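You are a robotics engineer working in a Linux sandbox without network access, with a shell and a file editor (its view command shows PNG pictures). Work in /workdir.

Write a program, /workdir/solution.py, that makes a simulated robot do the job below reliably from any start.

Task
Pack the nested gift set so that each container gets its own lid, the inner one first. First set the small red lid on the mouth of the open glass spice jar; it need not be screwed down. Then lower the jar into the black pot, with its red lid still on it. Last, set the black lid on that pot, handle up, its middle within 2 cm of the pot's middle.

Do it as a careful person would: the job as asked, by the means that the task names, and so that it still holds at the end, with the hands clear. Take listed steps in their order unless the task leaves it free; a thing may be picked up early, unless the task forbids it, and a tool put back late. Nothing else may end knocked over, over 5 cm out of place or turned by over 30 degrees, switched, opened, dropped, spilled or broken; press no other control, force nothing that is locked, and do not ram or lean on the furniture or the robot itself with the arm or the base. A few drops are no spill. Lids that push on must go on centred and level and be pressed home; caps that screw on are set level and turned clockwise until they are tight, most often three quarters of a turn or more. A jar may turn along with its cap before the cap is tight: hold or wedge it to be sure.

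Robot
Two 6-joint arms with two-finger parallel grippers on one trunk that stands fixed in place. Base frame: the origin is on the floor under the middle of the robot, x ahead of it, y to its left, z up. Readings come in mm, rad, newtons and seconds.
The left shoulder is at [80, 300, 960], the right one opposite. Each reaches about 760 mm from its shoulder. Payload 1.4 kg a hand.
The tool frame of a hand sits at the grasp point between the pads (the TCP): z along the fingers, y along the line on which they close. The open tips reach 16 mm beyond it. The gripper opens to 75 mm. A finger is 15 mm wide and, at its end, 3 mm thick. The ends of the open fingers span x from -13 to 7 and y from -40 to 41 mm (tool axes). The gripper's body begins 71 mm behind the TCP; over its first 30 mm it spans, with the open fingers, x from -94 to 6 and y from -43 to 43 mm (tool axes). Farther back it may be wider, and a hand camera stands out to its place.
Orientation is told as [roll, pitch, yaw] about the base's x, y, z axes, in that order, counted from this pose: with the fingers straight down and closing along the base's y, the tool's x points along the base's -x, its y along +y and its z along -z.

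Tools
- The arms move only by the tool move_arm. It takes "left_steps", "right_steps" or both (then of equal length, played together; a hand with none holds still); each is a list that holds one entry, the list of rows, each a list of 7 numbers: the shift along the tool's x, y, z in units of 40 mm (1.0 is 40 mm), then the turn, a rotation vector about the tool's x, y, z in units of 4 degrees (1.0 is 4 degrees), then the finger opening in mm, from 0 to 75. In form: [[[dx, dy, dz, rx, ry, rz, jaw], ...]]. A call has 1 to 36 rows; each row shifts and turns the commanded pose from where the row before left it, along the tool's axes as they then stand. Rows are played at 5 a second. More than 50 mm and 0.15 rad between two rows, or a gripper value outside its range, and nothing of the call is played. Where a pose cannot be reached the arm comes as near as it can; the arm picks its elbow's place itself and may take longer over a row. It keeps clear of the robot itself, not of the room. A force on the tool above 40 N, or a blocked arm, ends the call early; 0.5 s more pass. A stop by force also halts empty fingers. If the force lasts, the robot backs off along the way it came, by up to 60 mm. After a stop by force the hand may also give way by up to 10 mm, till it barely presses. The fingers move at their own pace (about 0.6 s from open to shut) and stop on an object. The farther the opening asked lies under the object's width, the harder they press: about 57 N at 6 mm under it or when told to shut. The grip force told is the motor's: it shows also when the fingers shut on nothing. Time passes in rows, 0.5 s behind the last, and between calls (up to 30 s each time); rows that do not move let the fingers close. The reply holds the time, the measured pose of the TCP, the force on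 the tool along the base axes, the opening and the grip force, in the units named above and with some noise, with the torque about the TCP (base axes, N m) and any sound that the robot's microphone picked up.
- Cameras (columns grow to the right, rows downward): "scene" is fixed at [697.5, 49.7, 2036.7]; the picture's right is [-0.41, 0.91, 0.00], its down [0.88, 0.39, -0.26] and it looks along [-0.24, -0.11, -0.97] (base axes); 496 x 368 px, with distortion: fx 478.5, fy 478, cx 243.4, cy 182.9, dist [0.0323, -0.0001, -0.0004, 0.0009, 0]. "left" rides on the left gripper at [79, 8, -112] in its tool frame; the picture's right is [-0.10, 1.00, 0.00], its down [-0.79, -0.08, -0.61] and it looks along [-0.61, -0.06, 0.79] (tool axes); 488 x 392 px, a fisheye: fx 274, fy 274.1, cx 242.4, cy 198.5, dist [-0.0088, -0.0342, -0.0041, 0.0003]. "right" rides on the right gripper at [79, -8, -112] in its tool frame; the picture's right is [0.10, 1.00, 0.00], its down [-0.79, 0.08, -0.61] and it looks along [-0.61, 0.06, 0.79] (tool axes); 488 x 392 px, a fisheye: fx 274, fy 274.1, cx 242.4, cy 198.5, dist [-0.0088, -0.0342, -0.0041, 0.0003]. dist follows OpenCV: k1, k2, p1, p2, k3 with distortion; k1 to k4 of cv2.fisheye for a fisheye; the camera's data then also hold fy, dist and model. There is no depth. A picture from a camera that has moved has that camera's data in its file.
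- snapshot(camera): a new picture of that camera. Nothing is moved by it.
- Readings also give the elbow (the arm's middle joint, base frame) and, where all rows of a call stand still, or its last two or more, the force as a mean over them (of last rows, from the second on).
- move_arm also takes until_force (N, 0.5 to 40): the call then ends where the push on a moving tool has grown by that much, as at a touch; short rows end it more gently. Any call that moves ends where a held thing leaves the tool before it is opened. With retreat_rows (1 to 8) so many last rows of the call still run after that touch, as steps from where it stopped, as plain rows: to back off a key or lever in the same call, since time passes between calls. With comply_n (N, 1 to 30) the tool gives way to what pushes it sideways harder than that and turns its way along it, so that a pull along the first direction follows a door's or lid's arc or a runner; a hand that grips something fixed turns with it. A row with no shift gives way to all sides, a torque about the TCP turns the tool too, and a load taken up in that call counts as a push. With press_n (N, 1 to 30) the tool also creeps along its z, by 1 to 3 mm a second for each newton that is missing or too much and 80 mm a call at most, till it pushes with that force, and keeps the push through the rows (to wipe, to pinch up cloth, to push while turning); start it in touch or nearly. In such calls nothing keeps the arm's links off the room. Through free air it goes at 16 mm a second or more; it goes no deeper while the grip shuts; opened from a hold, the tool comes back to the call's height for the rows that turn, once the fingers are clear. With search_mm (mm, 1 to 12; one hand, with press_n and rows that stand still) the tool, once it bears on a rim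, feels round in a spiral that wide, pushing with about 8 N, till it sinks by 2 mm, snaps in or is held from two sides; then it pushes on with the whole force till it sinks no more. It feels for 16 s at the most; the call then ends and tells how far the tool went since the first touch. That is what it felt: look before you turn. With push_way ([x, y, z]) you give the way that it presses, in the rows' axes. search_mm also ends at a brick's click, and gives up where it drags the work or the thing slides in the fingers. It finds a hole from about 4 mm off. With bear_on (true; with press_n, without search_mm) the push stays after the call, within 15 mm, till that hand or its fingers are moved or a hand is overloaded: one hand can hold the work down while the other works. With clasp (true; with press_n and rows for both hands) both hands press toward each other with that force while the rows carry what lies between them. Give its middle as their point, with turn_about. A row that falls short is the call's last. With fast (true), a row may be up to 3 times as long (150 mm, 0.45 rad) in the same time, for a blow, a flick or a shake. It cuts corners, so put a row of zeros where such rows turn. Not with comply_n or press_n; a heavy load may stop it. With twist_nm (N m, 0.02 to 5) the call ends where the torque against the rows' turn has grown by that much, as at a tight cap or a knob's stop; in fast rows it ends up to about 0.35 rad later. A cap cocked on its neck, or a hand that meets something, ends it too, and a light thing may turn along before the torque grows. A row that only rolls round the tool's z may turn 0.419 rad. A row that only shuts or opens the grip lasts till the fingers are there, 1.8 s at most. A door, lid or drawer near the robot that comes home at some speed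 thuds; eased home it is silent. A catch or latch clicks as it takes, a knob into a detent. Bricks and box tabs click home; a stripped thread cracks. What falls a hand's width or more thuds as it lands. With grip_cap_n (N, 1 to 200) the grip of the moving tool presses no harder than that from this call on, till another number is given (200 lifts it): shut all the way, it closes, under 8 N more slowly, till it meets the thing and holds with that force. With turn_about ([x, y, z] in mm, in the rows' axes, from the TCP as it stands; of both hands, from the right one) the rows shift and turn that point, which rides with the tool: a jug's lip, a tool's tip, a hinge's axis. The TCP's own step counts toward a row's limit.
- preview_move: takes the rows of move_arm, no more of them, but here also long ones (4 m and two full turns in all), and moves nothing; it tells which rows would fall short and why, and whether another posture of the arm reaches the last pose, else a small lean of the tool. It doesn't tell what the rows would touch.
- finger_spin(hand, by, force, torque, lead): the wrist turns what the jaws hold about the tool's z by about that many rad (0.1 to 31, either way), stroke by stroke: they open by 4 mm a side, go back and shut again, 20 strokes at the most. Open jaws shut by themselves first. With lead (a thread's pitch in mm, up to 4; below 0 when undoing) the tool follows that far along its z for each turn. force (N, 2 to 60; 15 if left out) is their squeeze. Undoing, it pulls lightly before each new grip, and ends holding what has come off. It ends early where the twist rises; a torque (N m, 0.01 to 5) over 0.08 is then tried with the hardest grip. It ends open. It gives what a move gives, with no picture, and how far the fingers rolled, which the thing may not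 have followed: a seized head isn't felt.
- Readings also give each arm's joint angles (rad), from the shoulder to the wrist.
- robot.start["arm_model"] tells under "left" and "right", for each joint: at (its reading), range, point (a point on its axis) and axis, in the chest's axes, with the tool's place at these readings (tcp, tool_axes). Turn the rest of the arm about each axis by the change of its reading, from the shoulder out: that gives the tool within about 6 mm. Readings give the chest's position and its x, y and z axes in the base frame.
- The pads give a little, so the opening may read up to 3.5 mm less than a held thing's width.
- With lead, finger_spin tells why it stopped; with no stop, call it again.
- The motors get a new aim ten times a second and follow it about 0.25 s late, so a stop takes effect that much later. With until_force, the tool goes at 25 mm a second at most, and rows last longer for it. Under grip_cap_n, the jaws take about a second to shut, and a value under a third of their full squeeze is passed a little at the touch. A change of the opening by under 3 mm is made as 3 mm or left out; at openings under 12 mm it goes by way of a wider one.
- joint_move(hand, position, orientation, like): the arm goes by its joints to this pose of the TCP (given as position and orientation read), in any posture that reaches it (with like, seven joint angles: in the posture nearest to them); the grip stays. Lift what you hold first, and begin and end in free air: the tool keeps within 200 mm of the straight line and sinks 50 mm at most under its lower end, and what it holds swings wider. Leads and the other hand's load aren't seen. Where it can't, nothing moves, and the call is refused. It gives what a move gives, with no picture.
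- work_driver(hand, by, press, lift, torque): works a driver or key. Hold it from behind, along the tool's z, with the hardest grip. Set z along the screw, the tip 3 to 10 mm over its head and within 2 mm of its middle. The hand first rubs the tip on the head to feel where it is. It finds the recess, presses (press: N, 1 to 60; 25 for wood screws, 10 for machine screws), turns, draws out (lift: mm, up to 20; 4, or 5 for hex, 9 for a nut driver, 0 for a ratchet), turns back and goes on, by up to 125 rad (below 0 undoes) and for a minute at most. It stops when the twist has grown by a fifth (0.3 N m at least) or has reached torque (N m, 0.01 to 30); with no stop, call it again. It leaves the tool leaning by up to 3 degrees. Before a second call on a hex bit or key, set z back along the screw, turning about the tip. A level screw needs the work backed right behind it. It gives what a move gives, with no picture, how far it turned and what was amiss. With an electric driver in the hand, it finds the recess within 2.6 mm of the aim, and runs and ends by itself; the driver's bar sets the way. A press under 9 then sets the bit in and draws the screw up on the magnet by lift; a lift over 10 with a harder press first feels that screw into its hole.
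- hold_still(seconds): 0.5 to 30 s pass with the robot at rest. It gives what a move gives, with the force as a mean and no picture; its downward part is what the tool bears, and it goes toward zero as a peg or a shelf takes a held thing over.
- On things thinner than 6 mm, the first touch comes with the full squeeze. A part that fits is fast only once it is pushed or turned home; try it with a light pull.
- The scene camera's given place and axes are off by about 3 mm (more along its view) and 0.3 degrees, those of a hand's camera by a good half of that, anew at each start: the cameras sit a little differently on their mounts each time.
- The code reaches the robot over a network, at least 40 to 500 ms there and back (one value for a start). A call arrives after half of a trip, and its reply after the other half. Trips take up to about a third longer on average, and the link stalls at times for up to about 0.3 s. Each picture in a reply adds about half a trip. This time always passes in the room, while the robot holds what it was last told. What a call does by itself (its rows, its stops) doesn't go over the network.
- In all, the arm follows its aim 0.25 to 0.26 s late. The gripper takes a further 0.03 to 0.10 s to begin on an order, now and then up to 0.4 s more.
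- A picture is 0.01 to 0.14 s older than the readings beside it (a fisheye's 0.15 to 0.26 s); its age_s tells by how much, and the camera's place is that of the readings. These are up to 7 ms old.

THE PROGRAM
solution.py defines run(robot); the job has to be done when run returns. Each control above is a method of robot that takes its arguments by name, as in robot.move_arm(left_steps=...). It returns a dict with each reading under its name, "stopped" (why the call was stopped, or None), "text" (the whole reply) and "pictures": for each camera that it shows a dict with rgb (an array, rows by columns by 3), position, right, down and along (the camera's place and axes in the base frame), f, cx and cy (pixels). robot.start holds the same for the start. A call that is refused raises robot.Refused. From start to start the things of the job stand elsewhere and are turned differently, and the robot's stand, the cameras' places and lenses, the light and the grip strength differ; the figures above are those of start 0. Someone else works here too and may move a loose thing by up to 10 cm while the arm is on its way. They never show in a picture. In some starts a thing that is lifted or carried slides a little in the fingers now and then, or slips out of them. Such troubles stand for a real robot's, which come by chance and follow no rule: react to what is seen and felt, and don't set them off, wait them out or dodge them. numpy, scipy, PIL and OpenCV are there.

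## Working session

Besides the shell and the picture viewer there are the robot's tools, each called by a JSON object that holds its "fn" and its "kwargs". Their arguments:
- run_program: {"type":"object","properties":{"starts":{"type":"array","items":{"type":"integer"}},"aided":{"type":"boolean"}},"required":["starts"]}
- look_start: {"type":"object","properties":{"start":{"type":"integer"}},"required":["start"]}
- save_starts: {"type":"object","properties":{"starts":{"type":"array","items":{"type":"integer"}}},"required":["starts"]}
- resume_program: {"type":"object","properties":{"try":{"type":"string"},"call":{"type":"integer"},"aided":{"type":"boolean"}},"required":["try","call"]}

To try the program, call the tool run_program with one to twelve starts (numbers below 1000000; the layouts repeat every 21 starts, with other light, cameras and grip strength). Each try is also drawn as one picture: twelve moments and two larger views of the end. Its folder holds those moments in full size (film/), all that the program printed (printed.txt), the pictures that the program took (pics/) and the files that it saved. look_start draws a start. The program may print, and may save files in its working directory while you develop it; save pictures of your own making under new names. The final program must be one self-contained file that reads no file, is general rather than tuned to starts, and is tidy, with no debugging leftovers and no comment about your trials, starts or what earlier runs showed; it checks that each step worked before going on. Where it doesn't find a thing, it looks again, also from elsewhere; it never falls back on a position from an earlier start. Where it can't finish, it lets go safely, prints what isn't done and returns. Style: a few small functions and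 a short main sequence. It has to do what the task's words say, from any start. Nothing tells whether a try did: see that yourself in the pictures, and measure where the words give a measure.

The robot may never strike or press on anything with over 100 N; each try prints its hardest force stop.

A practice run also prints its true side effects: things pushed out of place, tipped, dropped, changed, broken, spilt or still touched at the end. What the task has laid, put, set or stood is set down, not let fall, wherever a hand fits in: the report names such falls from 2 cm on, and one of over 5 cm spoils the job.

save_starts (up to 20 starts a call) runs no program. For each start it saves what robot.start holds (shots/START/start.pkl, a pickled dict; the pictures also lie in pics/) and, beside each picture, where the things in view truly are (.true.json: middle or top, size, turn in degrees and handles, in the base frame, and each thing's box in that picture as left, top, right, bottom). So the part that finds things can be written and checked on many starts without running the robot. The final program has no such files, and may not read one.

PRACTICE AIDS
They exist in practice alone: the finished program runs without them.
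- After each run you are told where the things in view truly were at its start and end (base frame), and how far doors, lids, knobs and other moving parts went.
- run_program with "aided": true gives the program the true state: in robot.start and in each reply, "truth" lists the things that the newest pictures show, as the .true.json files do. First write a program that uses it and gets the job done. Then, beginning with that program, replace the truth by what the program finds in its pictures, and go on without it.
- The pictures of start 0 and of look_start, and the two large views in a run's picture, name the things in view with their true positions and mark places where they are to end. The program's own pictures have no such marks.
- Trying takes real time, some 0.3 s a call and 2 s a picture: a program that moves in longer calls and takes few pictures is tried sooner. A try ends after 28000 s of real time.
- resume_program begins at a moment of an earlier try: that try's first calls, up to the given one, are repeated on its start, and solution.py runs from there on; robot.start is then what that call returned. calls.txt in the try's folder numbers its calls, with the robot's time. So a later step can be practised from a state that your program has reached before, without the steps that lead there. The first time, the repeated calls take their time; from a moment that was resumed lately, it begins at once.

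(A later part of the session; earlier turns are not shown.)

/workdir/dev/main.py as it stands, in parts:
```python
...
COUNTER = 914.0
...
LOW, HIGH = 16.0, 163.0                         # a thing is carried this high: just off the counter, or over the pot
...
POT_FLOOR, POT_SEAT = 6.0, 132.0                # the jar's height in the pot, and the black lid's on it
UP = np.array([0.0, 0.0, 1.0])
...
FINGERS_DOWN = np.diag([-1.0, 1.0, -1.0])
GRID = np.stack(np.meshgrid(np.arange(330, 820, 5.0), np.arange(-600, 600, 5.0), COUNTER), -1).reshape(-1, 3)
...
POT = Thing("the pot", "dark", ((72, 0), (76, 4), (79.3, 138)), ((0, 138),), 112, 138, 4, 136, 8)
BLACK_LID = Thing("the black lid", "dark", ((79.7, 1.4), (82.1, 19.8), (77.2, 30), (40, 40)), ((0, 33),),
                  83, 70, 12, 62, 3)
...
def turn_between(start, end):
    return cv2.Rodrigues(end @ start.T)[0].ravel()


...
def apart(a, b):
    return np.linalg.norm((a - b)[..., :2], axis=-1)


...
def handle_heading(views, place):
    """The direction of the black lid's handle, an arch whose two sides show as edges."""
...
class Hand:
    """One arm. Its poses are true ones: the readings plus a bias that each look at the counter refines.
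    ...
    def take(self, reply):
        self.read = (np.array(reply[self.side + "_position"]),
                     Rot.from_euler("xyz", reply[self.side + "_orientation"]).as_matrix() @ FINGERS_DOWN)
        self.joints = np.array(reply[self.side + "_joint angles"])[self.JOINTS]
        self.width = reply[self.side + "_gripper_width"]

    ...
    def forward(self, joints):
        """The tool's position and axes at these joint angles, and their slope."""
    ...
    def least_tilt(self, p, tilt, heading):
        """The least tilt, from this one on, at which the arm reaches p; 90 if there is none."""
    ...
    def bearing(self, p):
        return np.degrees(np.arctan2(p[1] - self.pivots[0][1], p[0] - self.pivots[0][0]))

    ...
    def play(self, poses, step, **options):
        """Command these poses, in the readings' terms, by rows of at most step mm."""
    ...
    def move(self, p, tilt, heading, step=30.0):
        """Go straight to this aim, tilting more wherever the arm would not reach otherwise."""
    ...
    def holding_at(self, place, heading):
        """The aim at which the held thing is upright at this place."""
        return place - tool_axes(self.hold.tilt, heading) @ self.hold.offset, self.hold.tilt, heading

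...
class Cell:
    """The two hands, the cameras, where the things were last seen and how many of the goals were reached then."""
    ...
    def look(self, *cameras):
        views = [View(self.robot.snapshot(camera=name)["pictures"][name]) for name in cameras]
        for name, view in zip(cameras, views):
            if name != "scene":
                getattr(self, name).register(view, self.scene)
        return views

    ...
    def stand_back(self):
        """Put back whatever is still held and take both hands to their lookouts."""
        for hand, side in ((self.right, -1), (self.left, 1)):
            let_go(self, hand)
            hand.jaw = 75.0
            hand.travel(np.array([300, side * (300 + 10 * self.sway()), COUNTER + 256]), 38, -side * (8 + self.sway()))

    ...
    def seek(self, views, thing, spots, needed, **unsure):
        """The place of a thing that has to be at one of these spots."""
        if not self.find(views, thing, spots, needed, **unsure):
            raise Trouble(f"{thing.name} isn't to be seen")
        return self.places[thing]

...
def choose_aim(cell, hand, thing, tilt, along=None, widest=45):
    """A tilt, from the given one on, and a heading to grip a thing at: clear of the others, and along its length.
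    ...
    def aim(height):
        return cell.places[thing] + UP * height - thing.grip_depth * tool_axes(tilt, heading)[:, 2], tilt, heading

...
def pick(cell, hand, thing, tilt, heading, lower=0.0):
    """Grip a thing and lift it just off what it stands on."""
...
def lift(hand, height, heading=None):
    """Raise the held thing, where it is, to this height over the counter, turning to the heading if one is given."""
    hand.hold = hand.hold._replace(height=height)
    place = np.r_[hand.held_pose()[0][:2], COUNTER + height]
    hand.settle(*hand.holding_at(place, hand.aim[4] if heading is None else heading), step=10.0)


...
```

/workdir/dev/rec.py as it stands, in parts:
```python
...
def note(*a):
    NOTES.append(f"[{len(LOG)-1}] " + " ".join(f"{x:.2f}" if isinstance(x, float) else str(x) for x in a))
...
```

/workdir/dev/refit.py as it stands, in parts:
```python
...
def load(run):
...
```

```bash
cd /workdir; grep -n "cover_pot" runs/036_start219/notes.txt | head; sed -n '/== cover_pot/,$p' runs/036_start219/notes.txt | grep -v -E "look (left|right)|find the|fit the (pot|red)" | cut -c1-230 | head -100; sed -n 315,320p runs/036_start215/calls.txt | cut -c1-300
```

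```text
226:[589] == cover_pot
292:[720] == cover_pot
[589] == cover_pot
[589]   aim the black lid [68.1 21. ] bearing -3.98 (68.0859375, np.int64(21)) -158.00
[595]   fit the black lid 3 [553.7 265.7 914.2] moved [-0.2  0.   0.1] lean [-0.  0.] q 0.90 | err [ 4.7 -4.2  0.2] tilt 0
[598]   settle left [ 551.1  264.7 1007.4] [68.1 21. ] miss [-0.8 -0.9 -0.4] [-0.   0.2  0.1] tilt 68.09 lag [-2.2  6.1 -8.8 -0.7 -2.2 -2. ] 
[601]   fit the black lid 3 [554.6 265.8 914.3] moved [0.8 0.1 0.1] lean [0.  0.1] q 0.90 | err [ 5.6 -4.1  0.3] tilt 0
[619]   sink left [552.  264.8 977.4] [68.1 21. ] miss [ 0.3  0.1 -0.4] [ 0.  -0.1 -0.1] tilt 68.09 lag [-1.  -4.5 -6.8 21.2 -1.2 -0.3] -0.44
[620]   grip left 0.00 -> 11.50
[623]   fit the black lid 3 [554.4 265.  914.3] moved [-0.1 -0.8 -0.1] lean [0. 0.] q 0.92 | err [ 5.4 -5.   0.3] tilt 0
[628]   settle left [552.8 266.1 992.7] [68.2 21. ] miss [-0.9  0.2 -2.8] [ 0.3  1.4 -0. ] tilt 68.16 lag [ -1.5 -13.1 -28.7  22.2  -5.   -2.2] 
[631]   fit the black lid 3 [553.3 267.7 918.3] moved [0.6 1.7 4.9] lean [-0.7 -4.8] q 0.84 | err [ 4.8 -4.3 -5.8] tilt 2
[631]   hold [57.2 -1.4 25.1] -> [65.2 -0.1 29.7] 68.16 -> 64.54 w 11.50
[636]   settle left [ 554.5  267.7 1158.6] [64.5 -4.1] miss [ 0.2 -0.2  0.6] [-0.  -0.3  0.1] tilt 64.54 lag [ -5.3   3.2   8.  -24.5  -9.4  -4.9] 
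[642]   settle left [ 571.2  -75.6 1158.6] [ 64.5 -36.3] miss [ 1.8 -2.  -6.5] [ 0.3  0.4 -0.2] tilt 71.31 lag [  1.4 -11.8   3.9 -14.5  -0.8  -1.7] 
[645]   fit the black lid 3 [ 577.1  -81.1 1081. ] moved [-1.2  0.5  0.2] lean [-1.2  1.6] q 0.82 | err [ 4.3 -5.1  2. ] tilt 1
[645]   hold [65.2 -0.1 29.7] -> [65.4 -0.4 28.4] 64.54 -> 68.90 w 11.50
[648] STOP stopped in row 1 (left hand): the arm was blocked; the commanded pose is now the measured one clock: 931.9 | left_position: [552.7, -71.2, 1133.4] | left_orientation: [0.033, -1.15, -0.623] | left_contact_force: [1.6, -
[648] TROUBLE the left arm stopped short (stopped in row 1 (left hand): the arm was blocked; the commanded pose is now the measured one)
[648] == let_go left
[649]   fit the black lid 1 [ 558.7  -66.5 1055.3] moved [ 1.8 -0.6  7. ] lean [ 2.3 -4.8] q 0.45 | err [ 4.1 -5.4  4.1] tilt 6
[649]   hold [65.4 -0.4 28.4] -> [58.3  0.1 26.9] 68.90 -> 67.99 w 11.50
[650] STOP stopped in row 9 (left hand): the arm was blocked; the commanded pose is now the measured one clock: 936.5 | left_position: [547.0, -66.9, 1134.9] | left_orientation: [0.035, -1.164, -0.627] | left_contact_force: [1.3, 
[650] TROUBLE the left arm stopped short (stopped in row 9 (left hand): the arm was blocked; the commanded pose is now the measured one)
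[653] == let_go left
[654]   fit the black lid 1 [ 551.5  -62.6 1056.6] moved [-2.4  0.3  5.7] lean [ 5. -5.] q 0.42 | err [ 4.6 -5.7  4.3] tilt 5
[654]   hold [58.3  0.1 26.9] -> [59.5 -1.1 25.1] 67.99 -> 71.13 w 11.50
[657] STOP stopped in row 1 (left hand): the arm was blocked; the commanded pose is now the measured one clock: 948.4 | left_position: [534.8, -57.5, 1134.8] | left_orientation: [0.03, -1.218, -0.621] | left_contact_force: [-0.1, 
[657] TROUBLE the left arm stopped short (stopped in row 1 (left hand): the arm was blocked; the commanded pose is now the measured one)
[660] == let_go left
[661]   fit the black lid 1 [ 544.9  -55.9 1055.1] moved [2.4 0.1 0.6] lean [ 2.6 -3.8] q 0.44 | err [ 6.4 -6.3  3. ] tilt 2
[661]   hold [59.5 -1.1 25.1] -> [60.1  0.4 27.3] 71.13 -> 71.54 w 11.50
[665] STOP stopped in row 1 (left hand): the arm was blocked; the commanded pose is now the measured one clock: 961.5 | left_position: [523.9, -49.7, 1134.7] | left_orientation: [0.024, -1.213, -0.618] | left_contact_force: [1.0, 
[665] TROUBLE the left arm stopped short (stopped in row 1 (left hand): the arm was blocked; the commanded pose is now the measured one)
[668] == let_go left
[669]   fit the black lid 1 [ 531.2  -48.1 1055.6] moved [-2.3  0.2  0.4] lean [ 3.5 -3.8] q 0.48 | err [ 5.3 -5.5  2.5] tilt 2
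[669]   hold [60.1  0.4 27.3] -> [60.5 -0.9 25.4] 71.54 -> 72.03 w 11.50
[673]   settle left [ 527.3  -44.2 1152.3] [ 72.  -36.7] miss [0.  1.  0.2] [-0.9 -1.3  0.1] tilt 72.03 lag [  0.7 -14.   35.7  27.9  -1.1   3.2] 
[679]   settle left [ 549.   266.3 1152.3] [72.  -4.1] miss [-0.4 -0.2  0.2] [-0.7 -0.5  0.2] tilt 72.03 lag [ 13.6  34.2 -77.4 108.9  13.8 -49.5] 
[684]   settle left [ 549.   263.9 1011.6] [72. 21.] miss [ 0.3 -0.8 -1.3] [ 0.1  0.4 -0.1] tilt 72.03 lag [ -9.  -43.3  19.   63.4   2.4 -55. ] 
[711]   sink left [549.  263.9 970.6] [72. 21.] miss [ 1.7 -0.6 12.2] [-0.3 -1.4  0.1] tilt 72.03 lag [-15.9 -73.3  13.5 120.   -0.5 -57.7] 12.17
[713]   grip left 35.50 -> 35.60
[717] == next_step
[720]   fit the black lid 3 [552.5 262.6 914. ] moved [-2.5  2.6  0. ] lean [-0.  0.] q 0.98 | err [ 4.5 -4.4  0. ] tilt 0
[720]   fit the black lid 3 [552.5 262.6 914. ] moved [-2.5  2.6  0. ] lean [-0.  0.] q 0.98 | err [ 4.5 -4.4  0. ] tilt 0
[720] == cover_pot
[720]   aim the black lid [67.2 20.6] bearing -4.35 (67.2265625, np.int64(21)) -159.00
[726]   fit the black lid 3 [552.6 262.7 914.2] moved [0.1 0.1 0.2] lean [-0.  0.] q 0.90 | err [ 4.6 -4.3  0.2] tilt 0
[731]   settle left [ 550.   261.7 1007.3] [67.2 20.6] miss [ 1.9 -1.4 -1.1] [-1.5 -1.7  0.2] tilt 67.23 lag [-19.5 -46.1  58.9  29.2 -10.3 -43.3] 
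[734]   fit the black lid 3 [553.  262.4 914.4] moved [ 0.4 -0.3  0.2] lean [0. 0.] q 0.92 | err [ 5.  -4.6  0.4] tilt 0
[753]   sink left [550.4 261.4 977.6] [67.2 20.6] miss [-0.1 -0.2 -0.1] [ 0. -0.  0.] tilt 67.23 lag [-15.2 -43.7  32.1  88.8   7.  -58.5] -0.14
[754]   grip left 0.00 -> 11.50
[757]   fit the black lid 3 [553.1 262.3 914.3] moved [ 0.1 -0.1 -0.1] lean [0. 0.] q 0.92 | err [ 5.1 -3.7  0.3] tilt 0
[762]   settle left [551.6 262.2 991.3] [67.1 20.6] miss [-1.   0.8 -0.5] [ 0.1  1.  -0.1] tilt 67.15 lag [-13.8 -38.4  -4.7  93.3   3.5 -58.3] 
[765]   fit the black lid 3 [552.1 263.1 922. ] moved [ 0.  -1.  -1.8] lean [ 1. -8.] q 0.73 | err [ 5.7 -7.8 -5.4] tilt 1
[765]   hold [55.1  0.  26.3] -> [62.4 -1.  29.2] 67.15 -> 64.32 w 11.50
[769]   settle left [ 553.   264.1 1155.9] [64.3 -4.4] miss [-1.3  0.2  1.3] [-0.  -0.8 -0. ] tilt 64.32 lag [ 14.8  47.4 -90.8 113.1  27.3 -53.9] 
[775]   settle left [ 571.8  -74.4 1155.9] [ 64.3 -36.3] miss [-0.1 -0.5 -0.6] [ 0.4 -0.3 -0.2] tilt 70.74 lag [-1.2 -2.1 21.1 52.8 -1.4 -4.9] 
[778]   fit the black lid 3 [ 576.   -80.8 1089.2] moved [-1.  -1.5  4.5] lean [-0.9  0.8] q 0.80 | err [ 5.4 -4.3  3.2] tilt 2
[778]   hold [62.4 -1.  29.2] -> [60.  -2.7 28.4] 64.32 -> 69.51 w 11.50
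[779]   settle left [ 567.7  -69.2 1153.1] [ 69.5 -36.3] miss [-1.1  0.  -1.4] [ 0.3 -0.2 -0. ] tilt 69.51 lag [-1.2 -2.1 21.1 52.8 -1.4 -4.9] 
[804]   sink left [ 567.7  -69.2 1103. ] [ 69.5 -36.3] miss [ 0.1 -0.1 15.2] [-0.6 -0.7 -0.1] tilt 69.51 lag [ -2.5   6.2 -12.9 103.3   0.5   1.3] 15.16
[806]   grip left 35.50 -> 35.60
[810] == next_step
[813]   fit the black lid 3 [762.5  78.7 914. ] moved [-2.5 -6.3  0. ] lean [-0.  0.] q 0.17 | err [ 197.5  147.7 -135. ] tilt 2
[813]   fit the black lid 3 [ 570.9  -74.5 1049.2] moved [5.9 0.5 3.2] lean [-4.3 -0.5] q 0.92 | err [ 3.3 -5.8  0.1] tilt 2
[813] cpu 60.34
315 395.1 s snapshot
316 395.6 s snapshot
317 401.8 s move_arm
318 402.2 s snapshot
319 406.2 s move_arm
320 407.3 s move_arm
```

```bash
cd /workdir; sed -n '/== cover_pot/,$p' runs/036_start227/notes.txt | grep -v -E "look (left|right)|find the|fit the (pot|red)" | cut -c1-260 | head -60
```

```text
[455] == cover_pot
[455]   aim the black lid [ 56.9 -45.6] bearing -0.57 (56.9140625, np.int64(111)) -69.00
[461]   fit the black lid 3 [487.2 295.6 914.2] moved [-0.  -0.1  0.2] lean [-0.  0.] q 0.98 | err [ 2.2 -3.4  0.2] tilt 0
[464]   settle left [ 485.4  297.4 1007.8] [ 56.9 -45.6] miss [-0.3  0.6  1.7] [-0.2 -0.3  0.1] tilt 56.91 lag [  8.7   1.1  10.4 -15.    6.3   7.5] 
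[467]   fit the black lid 3 [487.7 295.1 914.6] moved [ 0.5 -0.5  0.4] lean [-0.  0.] q 0.87 | err [ 2.7 -3.9  0.6] tilt 0
[482]   sink left [486.  296.9 978.2] [ 56.9 -45.6] miss [0.1 0.3 0.3] [-0.1 -0.1  0.2] tilt 56.91 lag [ 5.7  4.9  2.9 -1.8  3.8  2.9] 0.26
[483]   grip left 0.00 -> 11.60
[486]   fit the black lid 3 [485.9 296.  914.7] moved [-1.8  0.9  0.1] lean [-0. -0.] q 0.85 | err [ 2.9 -4.   0.7] tilt 0
[490]   settle left [487.1 296.  993.8] [ 57.  -45.6] miss [-0.4  0.  -2.6] [0.  1.1 0.3] tilt 57.02 lag [  6.4   0.3 -25.9  19.4   4.7   1.8] 
[493]   fit the black lid 3 [485.6 299.2 919.9] moved [1.2 2.  5.4] lean [-2.5 -4.7] q 0.78 | err [ 1.1 -4.7 -6.3] tilt 1
[493]   hold [53.2 -0.5 34. ] -> [58.9  1.9 37.2] 57.02 -> 57.67 w 11.60
[494] STOP stopped in row 11 (left hand): the held thing left the tool; the commanded pose is now the measured one clock: 493.7 | left_position: [494.7, 299.0, 1115.4] | left_orientation: [0.061, -1.091, -0.414] | left_contact_force: [0.5, 0.5, 0.3] | left_ft_
[494] TROUBLE the left arm stopped short (stopped in row 11 (left hand): the held thing left the tool; the commanded pose is now the measured one)
[494] == let_go left
[496]   grip left 24.00 -> 24.10
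[500] == next_step
[503]   fit the black lid 3 [486.3 296.8 913.9] moved [-3.7 -3.2 -0.1] lean [-0. -0.] q 0.98 | err [ 2.3 -3.2 -0.1] tilt 0
[503]   fit the black lid 3 [486.3 296.8 913.9] moved [-3.7 -3.2 -0.1] lean [-0. -0.] q 0.98 | err [ 2.3 -3.2 -0.1] tilt 0
[503] == cover_pot
[503]   aim the black lid [ 56.5 -25.4] bearing -0.42 (56.484375, np.int64(156)) -25.00
[509]   fit the black lid 3 [486.4 296.6 914.1] moved [ 0.1 -0.2  0.3] lean [-0.  0.] q 0.93 | err [ 2.4 -3.4  0.1] tilt 0
[512]   settle left [ 484.1  297.7 1007.8] [ 56.5 -25.4] miss [-0.1 -0.2  0.4] [ 0.1  0.  -0.1] tilt 56.48 lag [  0.3   9.  -13.4   1.4  -0.1   1.3] 
[515]   fit the black lid 3 [486.7 296.4 914.8] moved [ 0.3 -0.3  0.7] lean [-0.   0.1] q 0.84 | err [ 2.7 -3.6  0.8] tilt 0
[533]   sink left [484.4 297.4 978.5] [ 56.5 -25.4] miss [-0.2  0.3 -0.6] [-0.  -0.2 -0.1] tilt 56.48 lag [  0.4   2.8 -10.5  10.   -0.9  -4.2] -0.63
[534]   grip left 0.00 -> 11.60
[537]   fit the black lid 3 [486.1 295.2 914.9] moved [-0.5 -1.1  0.1] lean [-0. -0.] q 0.84 | err [ 2.1 -3.8  0.9] tilt 0
[542]   settle left [486.4 296.5 993. ] [ 56.9 -25.4] miss [-0.6  0.9 -2.1] [ 0.  1. -0.] tilt 56.90 lag [ -0.4  -6.8 -23.4  12.8  -1.5  -0. ] 
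[545]   fit the black lid 3 [486.3 298.1 919.7] moved [1.8 2.4 6.6] lean [-3.  -4.6] q 0.82 | err [ 1.5 -4.7 -6.5] tilt 1
[545]   hold [51.3 -1.  35. ] -> [57.   1.9 39.7] 56.90 -> 55.06 w 11.60
[548]   settle left [ 486.4  296.1 1156.4] [55.1 -0.6] miss [-2.1  0.1  1.4] [-0.1  0.   0.1] tilt 55.06 lag [  2.3   5.  -13.6  -3.3   1.1   3. ] 
[550]   settle left [ 552.    14.4 1156.4] [ 55.1 -29.9] miss [ 2.  -0.9  0.1] [-0.2  0.1  0.5] tilt 59.98 lag [  2.8  22.2 -46.5   6.   -0.3   0.4] 
[553]   fit the black lid 3 [ 564.9    7.2 1082.3] moved [ 5.1 -5.   5. ] lean [-7.6  4.9] q 0.63 | err [ 2.2 -3.9  2.9] tilt 8
[553]   hold [57.   1.9 39.7] -> [57.9  0.1 48.1] 55.06 -> 50.82 w 11.20
[555]   settle left [ 552.1   16.4 1162.3] [ 50.8 -29.9] miss [ 1.5 -0.9 -1.6] [0.2 0.3 0.2] tilt 61.22 lag [  1.8  21.9 -78.1  30.   -1.7  -1.8] 
[589]   sink left [ 552.1   16.4 1112.3] [ 50.8 -29.9] miss [ 4.2 -2.3 12.2] [-1.8 -3.1  0. ] tilt 50.82 lag [  -3.8  120.  -120.   120.     2.1   -5.4] 12.17
[591] STOP stopped in row 1 (left hand): the force on the tool passed its limit at 40 N (the readings are from after the stop); the commanded pose is now the measured one clock: 596.9 | left_position: [562.1, 10.5, 1107.4] | left_orientation: [-0.035, -0.929, 
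[591] TROUBLE the left arm stopped short (stopped in row 1 (left hand): the force on the tool passed its limit at 40 N (the readings are from after the stop); the commanded pose is now the measured one)
[597] == next_step
[600]   fit the black lid 3 [814.4  29.7 914. ] moved [9.4 9.7 0. ] lean [0. 0.] q 0.19 | err [ 260.4   14.7 -136. ] tilt 4
[600]   fit the black lid 3 [ 559.5    9.1 1051. ] moved [ 4.5 -0.9  5. ] lean [-3.2  2.8] q 0.65 | err [ 3.5 -4.2  0.9] tilt 4
[600] cpu 53.42
```

```bash
cd /workdir
cat > dev/t_block.py <<'E'


_play = Hand.play
def play2(self, poses, step, **o):
    try:
        _play(self, poses, step, **o)
    finally:
        if self.side == "left" and self.load:
            c = poses[-1]
            note("    cmd-read", c[0] - self.read[0], float(np.linalg.norm(c[0] - self.read[0])), np.degrees(turn_between(self.read[1], c[1])),
                 "joints", 1000 * np.linalg.solve(self.forward(self.joints)[2], np.r_[c[0] - self.read[0], 200 * turn_between(self.read[1], c[1])]))
Hand.play = play2
def _run(robot):
    cell = Cell(robot)
    cell.stand_back()
    views = cell.views = cell.look("scene", "left", "right")
    cell.scene = views[0]
    pot = cell.seek(views, POT, GRID, 1.0)
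    cell.seek(views, BLACK_LID, GRID[apart(GRID, pot) > 140], 1.2)
    hand, heading = cell.left, cell.left.bearing(cell.places[POT])
    note(robot._r.preview_move(left_steps=[[[0, 0, 0, 0, 0, 0, 75]]])["text"])
    note(robot._r.preview_move(left_steps=[[[0, 0, 30, 0, 0, 0, 75]]])["text"])
    note("command", hand.command[0], "read", hand.read[0])
    tilt = hand.least_tilt(cell.places[POT] + UP * (POT_SEAT + BLACK_LID.grip_height + 25), 35, heading)
    along = handle_heading(cell.views, cell.places[BLACK_LID])
    try:
        pick(cell, hand, BLACK_LID, *choose_aim(cell, hand, BLACK_LID, tilt, along))
        a = hand.aim.copy()
        for dz in range(10, 170, 10):
            hand.move(a[:3] + dz * UP, a[3], a[4], 10.0)
        for step in (5.0, 10.0, 20.0, 30.0, 45.0):
            note("step", step)
            hand.move(a[:3] + 40 * UP, a[3], a[4], 10.0)
            hand.move(a[:3] + 165 * UP, a[3], a[4], step)
    except Trouble:
        pass
    note(robot._r.preview_move(left_steps=[[[0, 0, 0, 0, 0, 0, 0]]])["text"])
    r = robot.hold_still(seconds=1); note(r["text"])
E
cat dev/main.py dev/rec.py dev/t_block.py > solution.py
```

```text
(no output)
```

{"fn": "run_program", "kwargs": {"starts": [215,219], "aided": true}}

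```text
start 215: the program ran to its end; ended at 35 s after 26 calls; force stops 0; side effects: none; picture: runs/037_start215/film.png
truly, at the start (base frame, mm): lid middle [560.0, -220.0, 923.0], turned -90.0 degrees; paprika jar middle [699.0, -269.0, 964.0], turned -116.0 degrees; black pot middle [498.0, -27.0, 983.0], turned -108.0 degrees; black pot lid middle [668.0, 270.0, 949.0], turned -16.0 degrees
truly, at the end (base frame, mm): lid middle [560.0, -220.0, 923.0], turned -90.0 degrees; paprika jar middle [699.0, -269.0, 964.0], turned -116.0 degrees; black pot middle [498.0, -27.0, 983.0], turned -108.0 degrees; black pot lid middle [687.0, 340.0, 949.0], turned -17.0 degrees; serving platter middle [800.0, 655.0, 928.0], turned 0.0 degrees; brown sauce bottle middle [1100.0, 366.0, 1020.0], turned -70.0 degrees

start 219: the program ran to its end; ended at 141 s after 82 calls; force stops 0; side effects: black pot lid is still touched; picture: runs/037_start219/film.png
truly, at the start (base frame, mm): lid middle [510.0, -270.0, 923.0], turned -90.0 degrees; paprika jar middle [605.0, -333.0, 964.0], turned 151.0 degrees; black pot middle [563.0, -70.0, 983.0], turned -167.0 degrees; black pot lid middle [549.0, 270.0, 949.0], turned -158.0 degrees
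truly, at the end (base frame, mm): lid middle [510.0, -270.0, 923.0], turned -90.0 degrees; paprika jar middle [605.0, -333.0, 964.0], turned 151.0 degrees; black pot middle [563.0, -70.0, 983.0], turned -167.0 degrees; black pot lid middle [543.0, 271.0, 1144.0], turned -159.0 degrees
```

```bash
cd /workdir; cat runs/037_start215/notes.txt | grep -v -E "look (left|right)|find the|fit the (pot|red)" | cut -c1-260 | head -50;  cat runs/037_start219/notes.txt | grep -v -E "look (left|right)|find the|fit the (pot|red)" | cut -c1-260 | sed -n '8,90p'
```

```text
[9]   fit the black lid 3 [667.4 269.4 914. ] moved [2.4 4.4 0. ] lean [0. 0.] q 0.98 | err [-0.6 -0.6  0. ] tilt 0
[9] every row is in reach
[9] left hand would fall short: row 1 (row 1: the arm is stretched; short by 544.0 mm and 0.0 rad; no clear posture reaches the last pose from here)
[9] command [ 300.  300. 1170.] read [ 299.4  300.8 1169.7]
[9]   aim the black lid [ 53.  -12.9] bearing -2.90 (53.046875, np.int64(168)) -16.00
[15]   fit the black lid 3 [666.8 269.4 914. ] moved [-0.7 -0.  -0.1] lean [-0.  0.] q 0.86 | err [-1.3 -0.6 -0. ] tilt 0
[19]   settle left [ 664.4  269.9 1007.8] [ 53.  -12.9] miss [ 0.2 -0.   2.8] [-0.  -0.6 -0.1] tilt 53.05 lag [ 4.3  7.   0.3 -1.2  4.2  3. ] 
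[22]   fit the black lid 3 [694.5 269.6 914. ] moved [27.8  0.2  0. ] lean [-0. -0.] q 0.25 | err [  7.5 -70.4   0. ] tilt 0
[22] TROUBLE the black lid isn't where it was
[22] every row is in reach
[23] clock: 34.6
left_position: [669.4, 265.1, 1020.7]
left_orientation: [0.151, -0.981, -0.374]
left_contact_force: [-6.9, 1.1, -2.2]
left_mean force: [-6.41, 0.37, -1.9]
left_ft_torque: [0.03, -0.03, 0.0]
left_gripper_width: 75.2
left_gripper_force: 0.0
left_joint angles: [0.035, 0.667, 0.0, 1.054, 0.436, 1.438, -0.188]
left_elbow: [242.9, 294.3, 1167.1]
right_position: [299.9, -300.2, 1168.6]
right_orientation: [-0.002, -0.655, 0.136]
right_contact_force: [1.6, 1.1, 1.4]
right_mean force: [0.99, 0.84, 1.62]
right_ft_torque: [-0.03, 0.08, -0.05]
right_gripper_width: 75.2
right_gripper_force: 0.1
right_joint angles: [-0.051, -0.284, 0.0, 1.339, 1.44, 1.459, -0.15]
right_elbow: [5.9, -297.1, 1213.1]
chest position: [0.1, 0.2, 960.0]
chest axes: [[1.0, 0.0, 0.0], [0.0, 1.0, 0.0], [0.0, 0.0, 1.0]]
[23] cpu 5.17
[21]   fit the black lid 3 [554.4 265.8 914.3] moved [0.8 0.2 0.1] lean [0. 0.] q 0.91 | err [ 5.5 -4.2  0.3] tilt 0
[40]   sink left [551.8 264.8 977.4] [68.1 21. ] miss [ 0.  -0.2 -1.5] [ 0.  -0.1  0.1] tilt 68.09 lag [-1.3 -2.8 -7.6 18.7  4.  -0.4] -1.51
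[41]   grip left 0.00 -> 11.50
[44]   fit the black lid 3 [554.8 265.4 914.1] moved [ 0.4 -0.3 -0.2] lean [-0.  0.] q 0.90 | err [ 5.8 -3.6  0.1] tilt 0
[45]     cmd-read [ 9.8 -0.9 26.1] 27.87 [-1.4 -5.7  0.5] joints [ -1.1 -19.5  -9.9 -71.    8.1   2.2]
[46]     cmd-read [10.6 -0.3 45.3] 46.54 [-1.6 -7.7  0.8] joints [ -0.7 -52.4 -25.2 -59.5  14.2  -0.3]
[47]     cmd-read [12.1 -0.1 48.8] 50.25 [-1.9 -8.6  0.8] joints [ -2.7 -55.6 -25.2 -72.1  11.4   0.4]
[48]     cmd-read [12.8  0.2 50.8] 52.41 [-1.9 -9.   0.9] joints [ -2.8 -55.7 -27.4 -76.8  14.3  -0.3]
[49]     cmd-read [12.7 -0.2 51.3] 52.85 [-1.9 -9.2  0.9] joints [ -1.2 -55.4 -25.6 -82.8  16.6  -0.9]
[49]   settle left [552.7 266.5 991.5] [68.2 21. ] miss [-1.1  0.5 -2.2] [ 0.3  1.5 -0. ] tilt 68.19 lag [ -2.2 -14.2 -31.2  23.8   1.2  -1.8] 
[52]   fit the black lid 3 [553.9 268.  917.9] moved [0.7 1.5 2.1] lean [-1.5 -4.1] q 0.82 | err [ 5.  -3.5 -7.2] tilt 2
[52]   hold [56.  -1.8 25.3] -> [64.7 -0.8 30.3] 68.19 -> 64.07 w 11.50
[53]     cmd-read [11.4  0.1 49.5] 50.77 [-1.8 -8.6  0.9] joints [ -1.3 -50.9 -30.5 -71.   16.1  -0.4]
[54]     cmd-read [ 9.7 -0.  49.8] 50.74 [-1.8 -8.6  0.9] joints [  0.  -55.  -26.8 -70.8  16.3  -0. ]
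[55]     cmd-read [ 8.3  0.9 51.1] 51.81 [-1.8 -8.6  0.8] joints [ -1.9 -59.4 -26.3 -67.9  13.5  -0.9]
[56]     cmd-read [ 8.3  0.5 49.8] 50.51 [-1.8 -8.6  0.9] joints [ -0.1 -53.8 -27.6 -71.1  17.2   0.2]
[57]     cmd-read [ 7.7  0.8 49.2] 49.81 [-1.8 -8.6  0.9] joints [ -0.6 -52.8 -26.1 -73.9  16.7   0. ]
[58]     cmd-read [ 6.2  1.2 50.9] 51.33 [-1.8 -8.7  0.9] joints [ -0.6 -58.  -25.2 -72.1  17.    0.2]
[59]     cmd-read [ 5.4  1.6 51.8] 52.08 [-1.8 -8.7  0.9] joints [ -1.2 -58.6 -27.7 -69.2  16.4  -0.1]
[60]     cmd-read [ 4.3  2.3 50.7] 50.94 [-1.8 -8.7  0.9] joints [ -2.3 -59.1 -23.4 -72.4  15.4  -1. ]
[61]     cmd-read [ 4.1  1.7 50.3] 50.54 [-1.8 -8.7  0.8] joints [ -1.  -56.9 -24.4 -73.7  14.7  -1.1]
[62]     cmd-read [ 3.   1.8 49.2] 49.34 [-1.8 -8.5  0.9] joints [ -0.2 -54.9 -24.9 -70.6  16.8   0.3]
[63]     cmd-read [ 2.5  1.8 47.8] 47.95 [-1.7 -8.4  1.1] joints [  1.3 -52.  -23.2 -73.7  21.1   1.4]
[64]     cmd-read [ 2.7  2.  47.5] 47.58 [-1.7 -8.4  1. ] joints [ -0.2 -49.9 -24.1 -75.9  17.8   0.3]
[65]     cmd-read [ 2.6  2.3 45.4] 45.58 [-1.6 -8.1  1. ] joints [ -0.9 -44.  -27.2 -72.4  17.4   0.2]
[66]     cmd-read [ 3.1  2.4 42. ] 42.19 [-1.5 -7.7  1. ] joints [ -0.8 -36.4 -26.8 -73.3  18.6   0.6]
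[67]     cmd-read [ 3.8  1.9 39.9] 40.12 [-1.5 -7.4  1. ] joints [ -0.5 -29.  -30.6 -71.7  18.3   1. ]
[68]     cmd-read [ 4.4  2.1 37.5] 37.81 [-1.4 -7.2  1. ] joints [ -1.2 -24.6 -27.8 -76.3  17.4   0. ]
[68] step 5.00
[69]     cmd-read [ 9.6  1.  37. ] 38.26 [-1.6 -7.9  0.9] joints [  -2.5  -33.6   -6.1 -102.2   14.7   -1. ]
[70]     cmd-read [ 4.9  1.6 39.1] 39.43 [-1.5 -7.4  1. ] joints [ -0.2 -20.8 -37.2 -72.9  18.7   0.5]
[70] step 10.00
[71]     cmd-read [ 9.7  0.7 34.5] 35.86 [-1.6 -7.6  0.9] joints [  -1.6  -28.7   -5.2 -102.3   16.    -0.4]
[72]     cmd-read [ 4.9  1.5 36.9] 37.24 [-1.4 -7.3  1. ] joints [  0.2 -22.1 -27.6 -79.7  19.   -0. ]
[72] step 20.00
[73]     cmd-read [10.7  0.6 37. ] 38.54 [-1.6 -7.9  0.9] joints [  -2.1  -29.   -11.2 -101.5   15.2   -1.1]
[74]     cmd-read [ 6.   1.  36.3] 36.80 [-1.3 -7.   1. ] joints [  0.6 -14.1 -38.  -71.9  18.9  -0.1]
[74] step 30.00
[75]     cmd-read [11.7  0.2 35.8] 37.68 [-1.6 -7.9  1. ] joints [  -1.3  -23.3  -12.9 -104.7   16.9   -0.7]
[76]     cmd-read [ 5.4  1.3 32.3] 32.77 [-1.2 -6.6  1. ] joints [  0.7 -15.9 -24.4 -76.5  20.2   0. ]
[76] step 45.00
[77]     cmd-read [11.6  0.8 34.5] 36.42 [-1.5 -7.6  1. ] joints [ -2.6 -20.7 -15.2 -98.7  16.8  -0.2]
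[78]     cmd-read [ 5.9  1.9 33.1] 33.67 [-1.3 -6.6  1. ] joints [ -1.4 -13.8 -29.7 -74.2  18.3  -0.6]
[78] every row is in reach
[79] clock: 140.8
left_position: [533.9, 268.2, 1186.3]
left_orientation: [-0.103, -1.258, 0.504]
left_contact_force: [-4.6, 2.1, -7.8]
left_mean force: [-4.14, 1.56, -7.68]
left_ft_torque: [-0.01, -0.07, -0.01]
left_gripper_width: 11.5
left_gripper_force: 58.1
left_joint angles: [0.25, 0.091, 0.0, 1.382, 0.48, 2.18, 0.258]
left_elbow: [102.0, 289.0, 1223.0]
right_position: [299.5, -298.7, 1169.4]
right_orientation: [0.003, -0.658, 0.141]
right_contact_force: [0.6, -0.7, -0.6]
right_mean force: [0.12, -0.35, 0.14]
right_ft_torque: [0.01, 0.01, 0.04]
right_gripper_width: 75.1
right_gripper_force: 0.1
right_joint angles: [-0.049, -0.284, 0.0, 1.337, 1.442, 1.452, -0.152]
right_elbow: [6.1, -296.8, 1213.2]
chest position: [0.1, 0.1, 960.1]
chest axes: [[1.0, 0.0, -0.0001], [0.0, 1.0, 0.0], [0.0001, 0.0, 1.0]]
[79] cpu 7.71
```

```bash
cd /workdir; cat > dev/off.py <<'E'
import pickle,sys,re,glob,numpy as np
sys.path.insert(0,'dev')
import main as M
np.set_printoptions(precision=1,suppress=True,linewidth=200)
class R: pass
def arr(s): return np.array([float(x) for x in s.split()])
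for d in sorted(glob.glob('runs/03[26]_*')+glob.glob('runs/02[0-9]_*')):
    try: L,F=pickle.load(open(d+'/log.pkl','rb'))
    except Exception as e: continue
    r=R(); r.start=L[0][1]
    try: h=M.Hand(r,'left')
    except Exception: continue
    out=[]; stopped=False; holding=False
    for l in open(d+'/notes.txt'):
        if 'STOP' in l and 'left hand' in l: stopped=True; out.append('STOP:'+l.split('hand): ')[1][:20])
        if 'grip left' in l: holding='grip left 0.00' in l
        m=re.match(r'\[(\d+)\]\s+settle left .*miss \[(.*?)\] \[(.*?)\] tilt .* lag \[(.*?)\]',l)
        if m and holding and not stopped:
            h.take(L[int(m[1])][1]); J=h.forward(h.joints)[2]
            o=(J@(arr(m[4])/1000+h.SAG*J[2]))[:3]-arr(m[2])
            out.append(int(np.linalg.norm(o)))
    if out: print(d,out)
E
python dev/off.py
```

```text
runs/020_start69 ['STOP:the held thing left ']
runs/022_start108 [31, 33, 38, 40]
runs/022_start110 [49, 50, 44, 41]
runs/022_start111 [28, 40, 42, 43]
runs/022_start115 ['STOP:the held thing left ']
runs/022_start116 [52, 61, 50, 52]
runs/022_start117 [37, 49, 40, 41]
runs/022_start119 [36, 58, 45, 44]
runs/022_start120 [28, 26, 30, 30]
runs/022_start122 [30, 38, 38, 41]
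runs/022_start125 [27, 40, 31, 35]
runs/022_start126 [54, 'STOP:the held thing left ', 'STOP:the held thing left ']
runs/022_start75 ['STOP:the held thing left ', 'STOP:the held thing left ']
runs/032_start127 [29, 31, 30, 32]
runs/032_start128 [29, 34, 40, 50]
runs/032_start130 [32, 45, 37, 41]
runs/032_start133 [32, 'STOP:the held thing left ']
runs/032_start135 [51, 36, 46, 56]
runs/032_start139 [49, 'STOP:the held thing left ']
runs/032_start142 [27, 'STOP:the held thing left ']
runs/032_start144 [35, 29, 35, 37]
runs/032_start145 ['STOP:the held thing left ']
runs/032_start146 [28, 38, 34, 40]
runs/032_start147 ['STOP:the held thing left ']
runs/032_start75 [31, 48, 41, 46]
runs/036_start206 [28, 35, 39, 40, 40, 39, 43, 40]
runs/036_start212 [27, 29, 38, 41]
runs/036_start213 [25, 31, 38, 40]
runs/036_start214 [36, 40, 32, 34]
runs/036_start215 [43, 'STOP:the arm was blocked;']
runs/036_start216 ['STOP:the held thing left ']
runs/036_start217 [33, 31, 31, 35]
runs/036_start218 ['STOP:the held thing left ']
runs/036_start219 [51, 38, 62, 'STOP:the arm was blocked;', 'STOP:the arm was blocked;', 'STOP:the arm was blocked;', 'STOP:the arm was blocked;']
runs/036_start220 [39, 38, 'STOP:the held thing left ']
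runs/036_start224 [45, 51, 42, 49]
runs/036_start227 [32, 'STOP:the held thing left ', 'STOP:the force on the too']
```

```bash
cd /workdir; python - <<'E'
s=open('dev/t_block.py').read()
i=s.index('def _run(robot)')
s=s[:i]+'''def sync(robot, hand, p, R):
    r = robot.joint_move(hand=hand.side, position=p.tolist(), orientation=Rot.from_matrix(R @ FINGERS_DOWN).as_euler("xyz").tolist(),
                         like=np.insert(hand.joints, 2, 0).tolist())
    note("joint_move", r["stopped"], r["text"][:200].replace("\\n", " | "), r["text"][-200:].replace("\\n", " | "))
    hand.take(r); hand.command = p, R
    note("    cmd-read", p - hand.read[0], np.degrees(turn_between(hand.read[1], R)))
def _run(robot):
    cell = Cell(robot)
    hand = cell.left
    for k in range(3):
        try:
            cell.stand_back()
            note("lookout", hand.command[0] - hand.read[0], np.degrees(turn_between(hand.read[1], hand.command[1])))
            views = cell.views = cell.look("scene", "left", "right")
            cell.scene = views[0]
            pot = cell.seek(views, POT, GRID, 1.0)
            cell.seek(views, BLACK_LID, GRID[apart(GRID, pot) > 140], 1.2)
            heading = cell.left.bearing(cell.places[POT])
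            tilt = hand.least_tilt(cell.places[POT] + UP * (POT_SEAT + BLACK_LID.grip_height + 25), 35, heading)
            along = handle_heading(cell.views, cell.places[BLACK_LID])
            pick(cell, hand, BLACK_LID, *choose_aim(cell, hand, BLACK_LID, tilt, along))
            break
        except Trouble:
            pass
    origin = hand.hold.origin
    try:
        if origin[0] < 600:
            lift(hand, HIGH + 30, hand.bearing(origin))
            hand.move(*hand.holding_at(np.r_[pot[:2], COUNTER + hand.hold.height], heading), 12.0)
            for i in range(14):
                hand.play([(hand.command[0] + 3 * UP, hand.command[1])], 10.0)
        else:
            note("overshoot")
            p, tilt, heading = hand.holding_at(np.r_[origin[:2], COUNTER + HIGH + 10], hand.bearing(origin))
            got = []
            hand.play, keep = lambda poses, step: got.extend(poses), hand.play
            hand.move(p + 10 * UP, tilt, heading, 10.0)
            hand.play = keep
            hand.play(got + [(got[-1][0] - 18 * UP, got[-1][1])], 10.0)
            for i in range(14):
                hand.play([(hand.command[0] + 2 * UP, hand.command[1])], 10.0)
    except Trouble:
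        pass
    sync(robot, hand, *hand.forward(hand.joints + hand.SAG * hand.forward(hand.joints)[2][2])[:2])
    hand.play([hand.command], 10.0)
    hand.hold = hand.hold._replace(height=HIGH + 10)
    try:
        cell.stand_back()
    except Trouble:
        pass
    note("lookout", hand.command[0] - hand.read[0], np.degrees(turn_between(hand.read[1], hand.command[1])))
    sync(robot, hand, *hand.command)
    hand.play([hand.command], 10.0)
    note("lookout", hand.command[0] - hand.read[0], np.degrees(turn_between(hand.read[1], hand.command[1])))
'''
open('dev/t_block.py','w').write(s)
E
cat dev/main.py dev/rec.py dev/t_block.py > solution.py
```

```text
(no output)
```

{"fn": "run_program", "kwargs": {"starts": [215,219], "aided": true}}

```text
start 215: the program ran to its end; ended at 169 s after 133 calls; force stops 0; side effects: none; picture: runs/038_start215/film.png
truly, at the start (base frame, mm): lid middle [560.0, -220.0, 923.0], turned -90.0 degrees; paprika jar middle [699.0, -269.0, 964.0], turned -116.0 degrees; black pot middle [498.0, -27.0, 983.0], turned -108.0 degrees; black pot lid middle [668.0, 270.0, 949.0], turned -16.0 degrees
truly, at the end (base frame, mm): lid middle [560.0, -220.0, 923.0], turned -90.0 degrees; paprika jar middle [699.0, -269.0, 964.0], turned -116.0 degrees; black pot middle [498.0, -27.0, 983.0], turned -108.0 degrees; black pot lid middle [614.0, 239.0, 949.0], turned -16.0 degrees

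start 219: the program crashed; ended at 102 s after 64 calls; force stops 0; side effects: black pot lid is still touched; picture: runs/038_start219/film.png
truly, at the start (base frame, mm): lid middle [510.0, -270.0, 923.0], turned -90.0 degrees; paprika jar middle [605.0, -333.0, 964.0], turned 151.0 degrees; black pot middle [563.0, -70.0, 983.0], turned -167.0 degrees; black pot lid middle [549.0, 270.0, 949.0], turned -158.0 degrees
truly, at the end (base frame, mm): lid middle [510.0, -270.0, 923.0], turned -90.0 degrees; paprika jar middle [605.0, -333.0, 964.0], turned 151.0 degrees; black pot middle [563.0, -70.0, 983.0], turned -167.0 degrees; black pot lid middle [563.0, -64.0, 1109.0], turned 144.0 degrees
Traceback (most recent call last):
  File "solution.py", line 912, in run
    _run(Recorder(robot))
    ~~~~^^^^^^^^^^^^^^^^^
  File "solution.py", line 975, in _run
    hand.play([hand.command], 10.0)
    ~~~~~~~~~^^^^^^^^^^^^^^^^^^^^^^
  File "solution.py", line 924, in play2
    _play(self, poses, step, **o)
    ~~~~~^^^^^^^^^^^^^^^^^^^^^^^^
  File "solution.py", line 405, in play
    raise Trouble(f"the {self.side} arm stopped short ({stop})")
<run_path>.Trouble: the left arm stopped short (stopped in row 1 (left hand): the arm was blocked; the commanded pose is now the measured one)
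```

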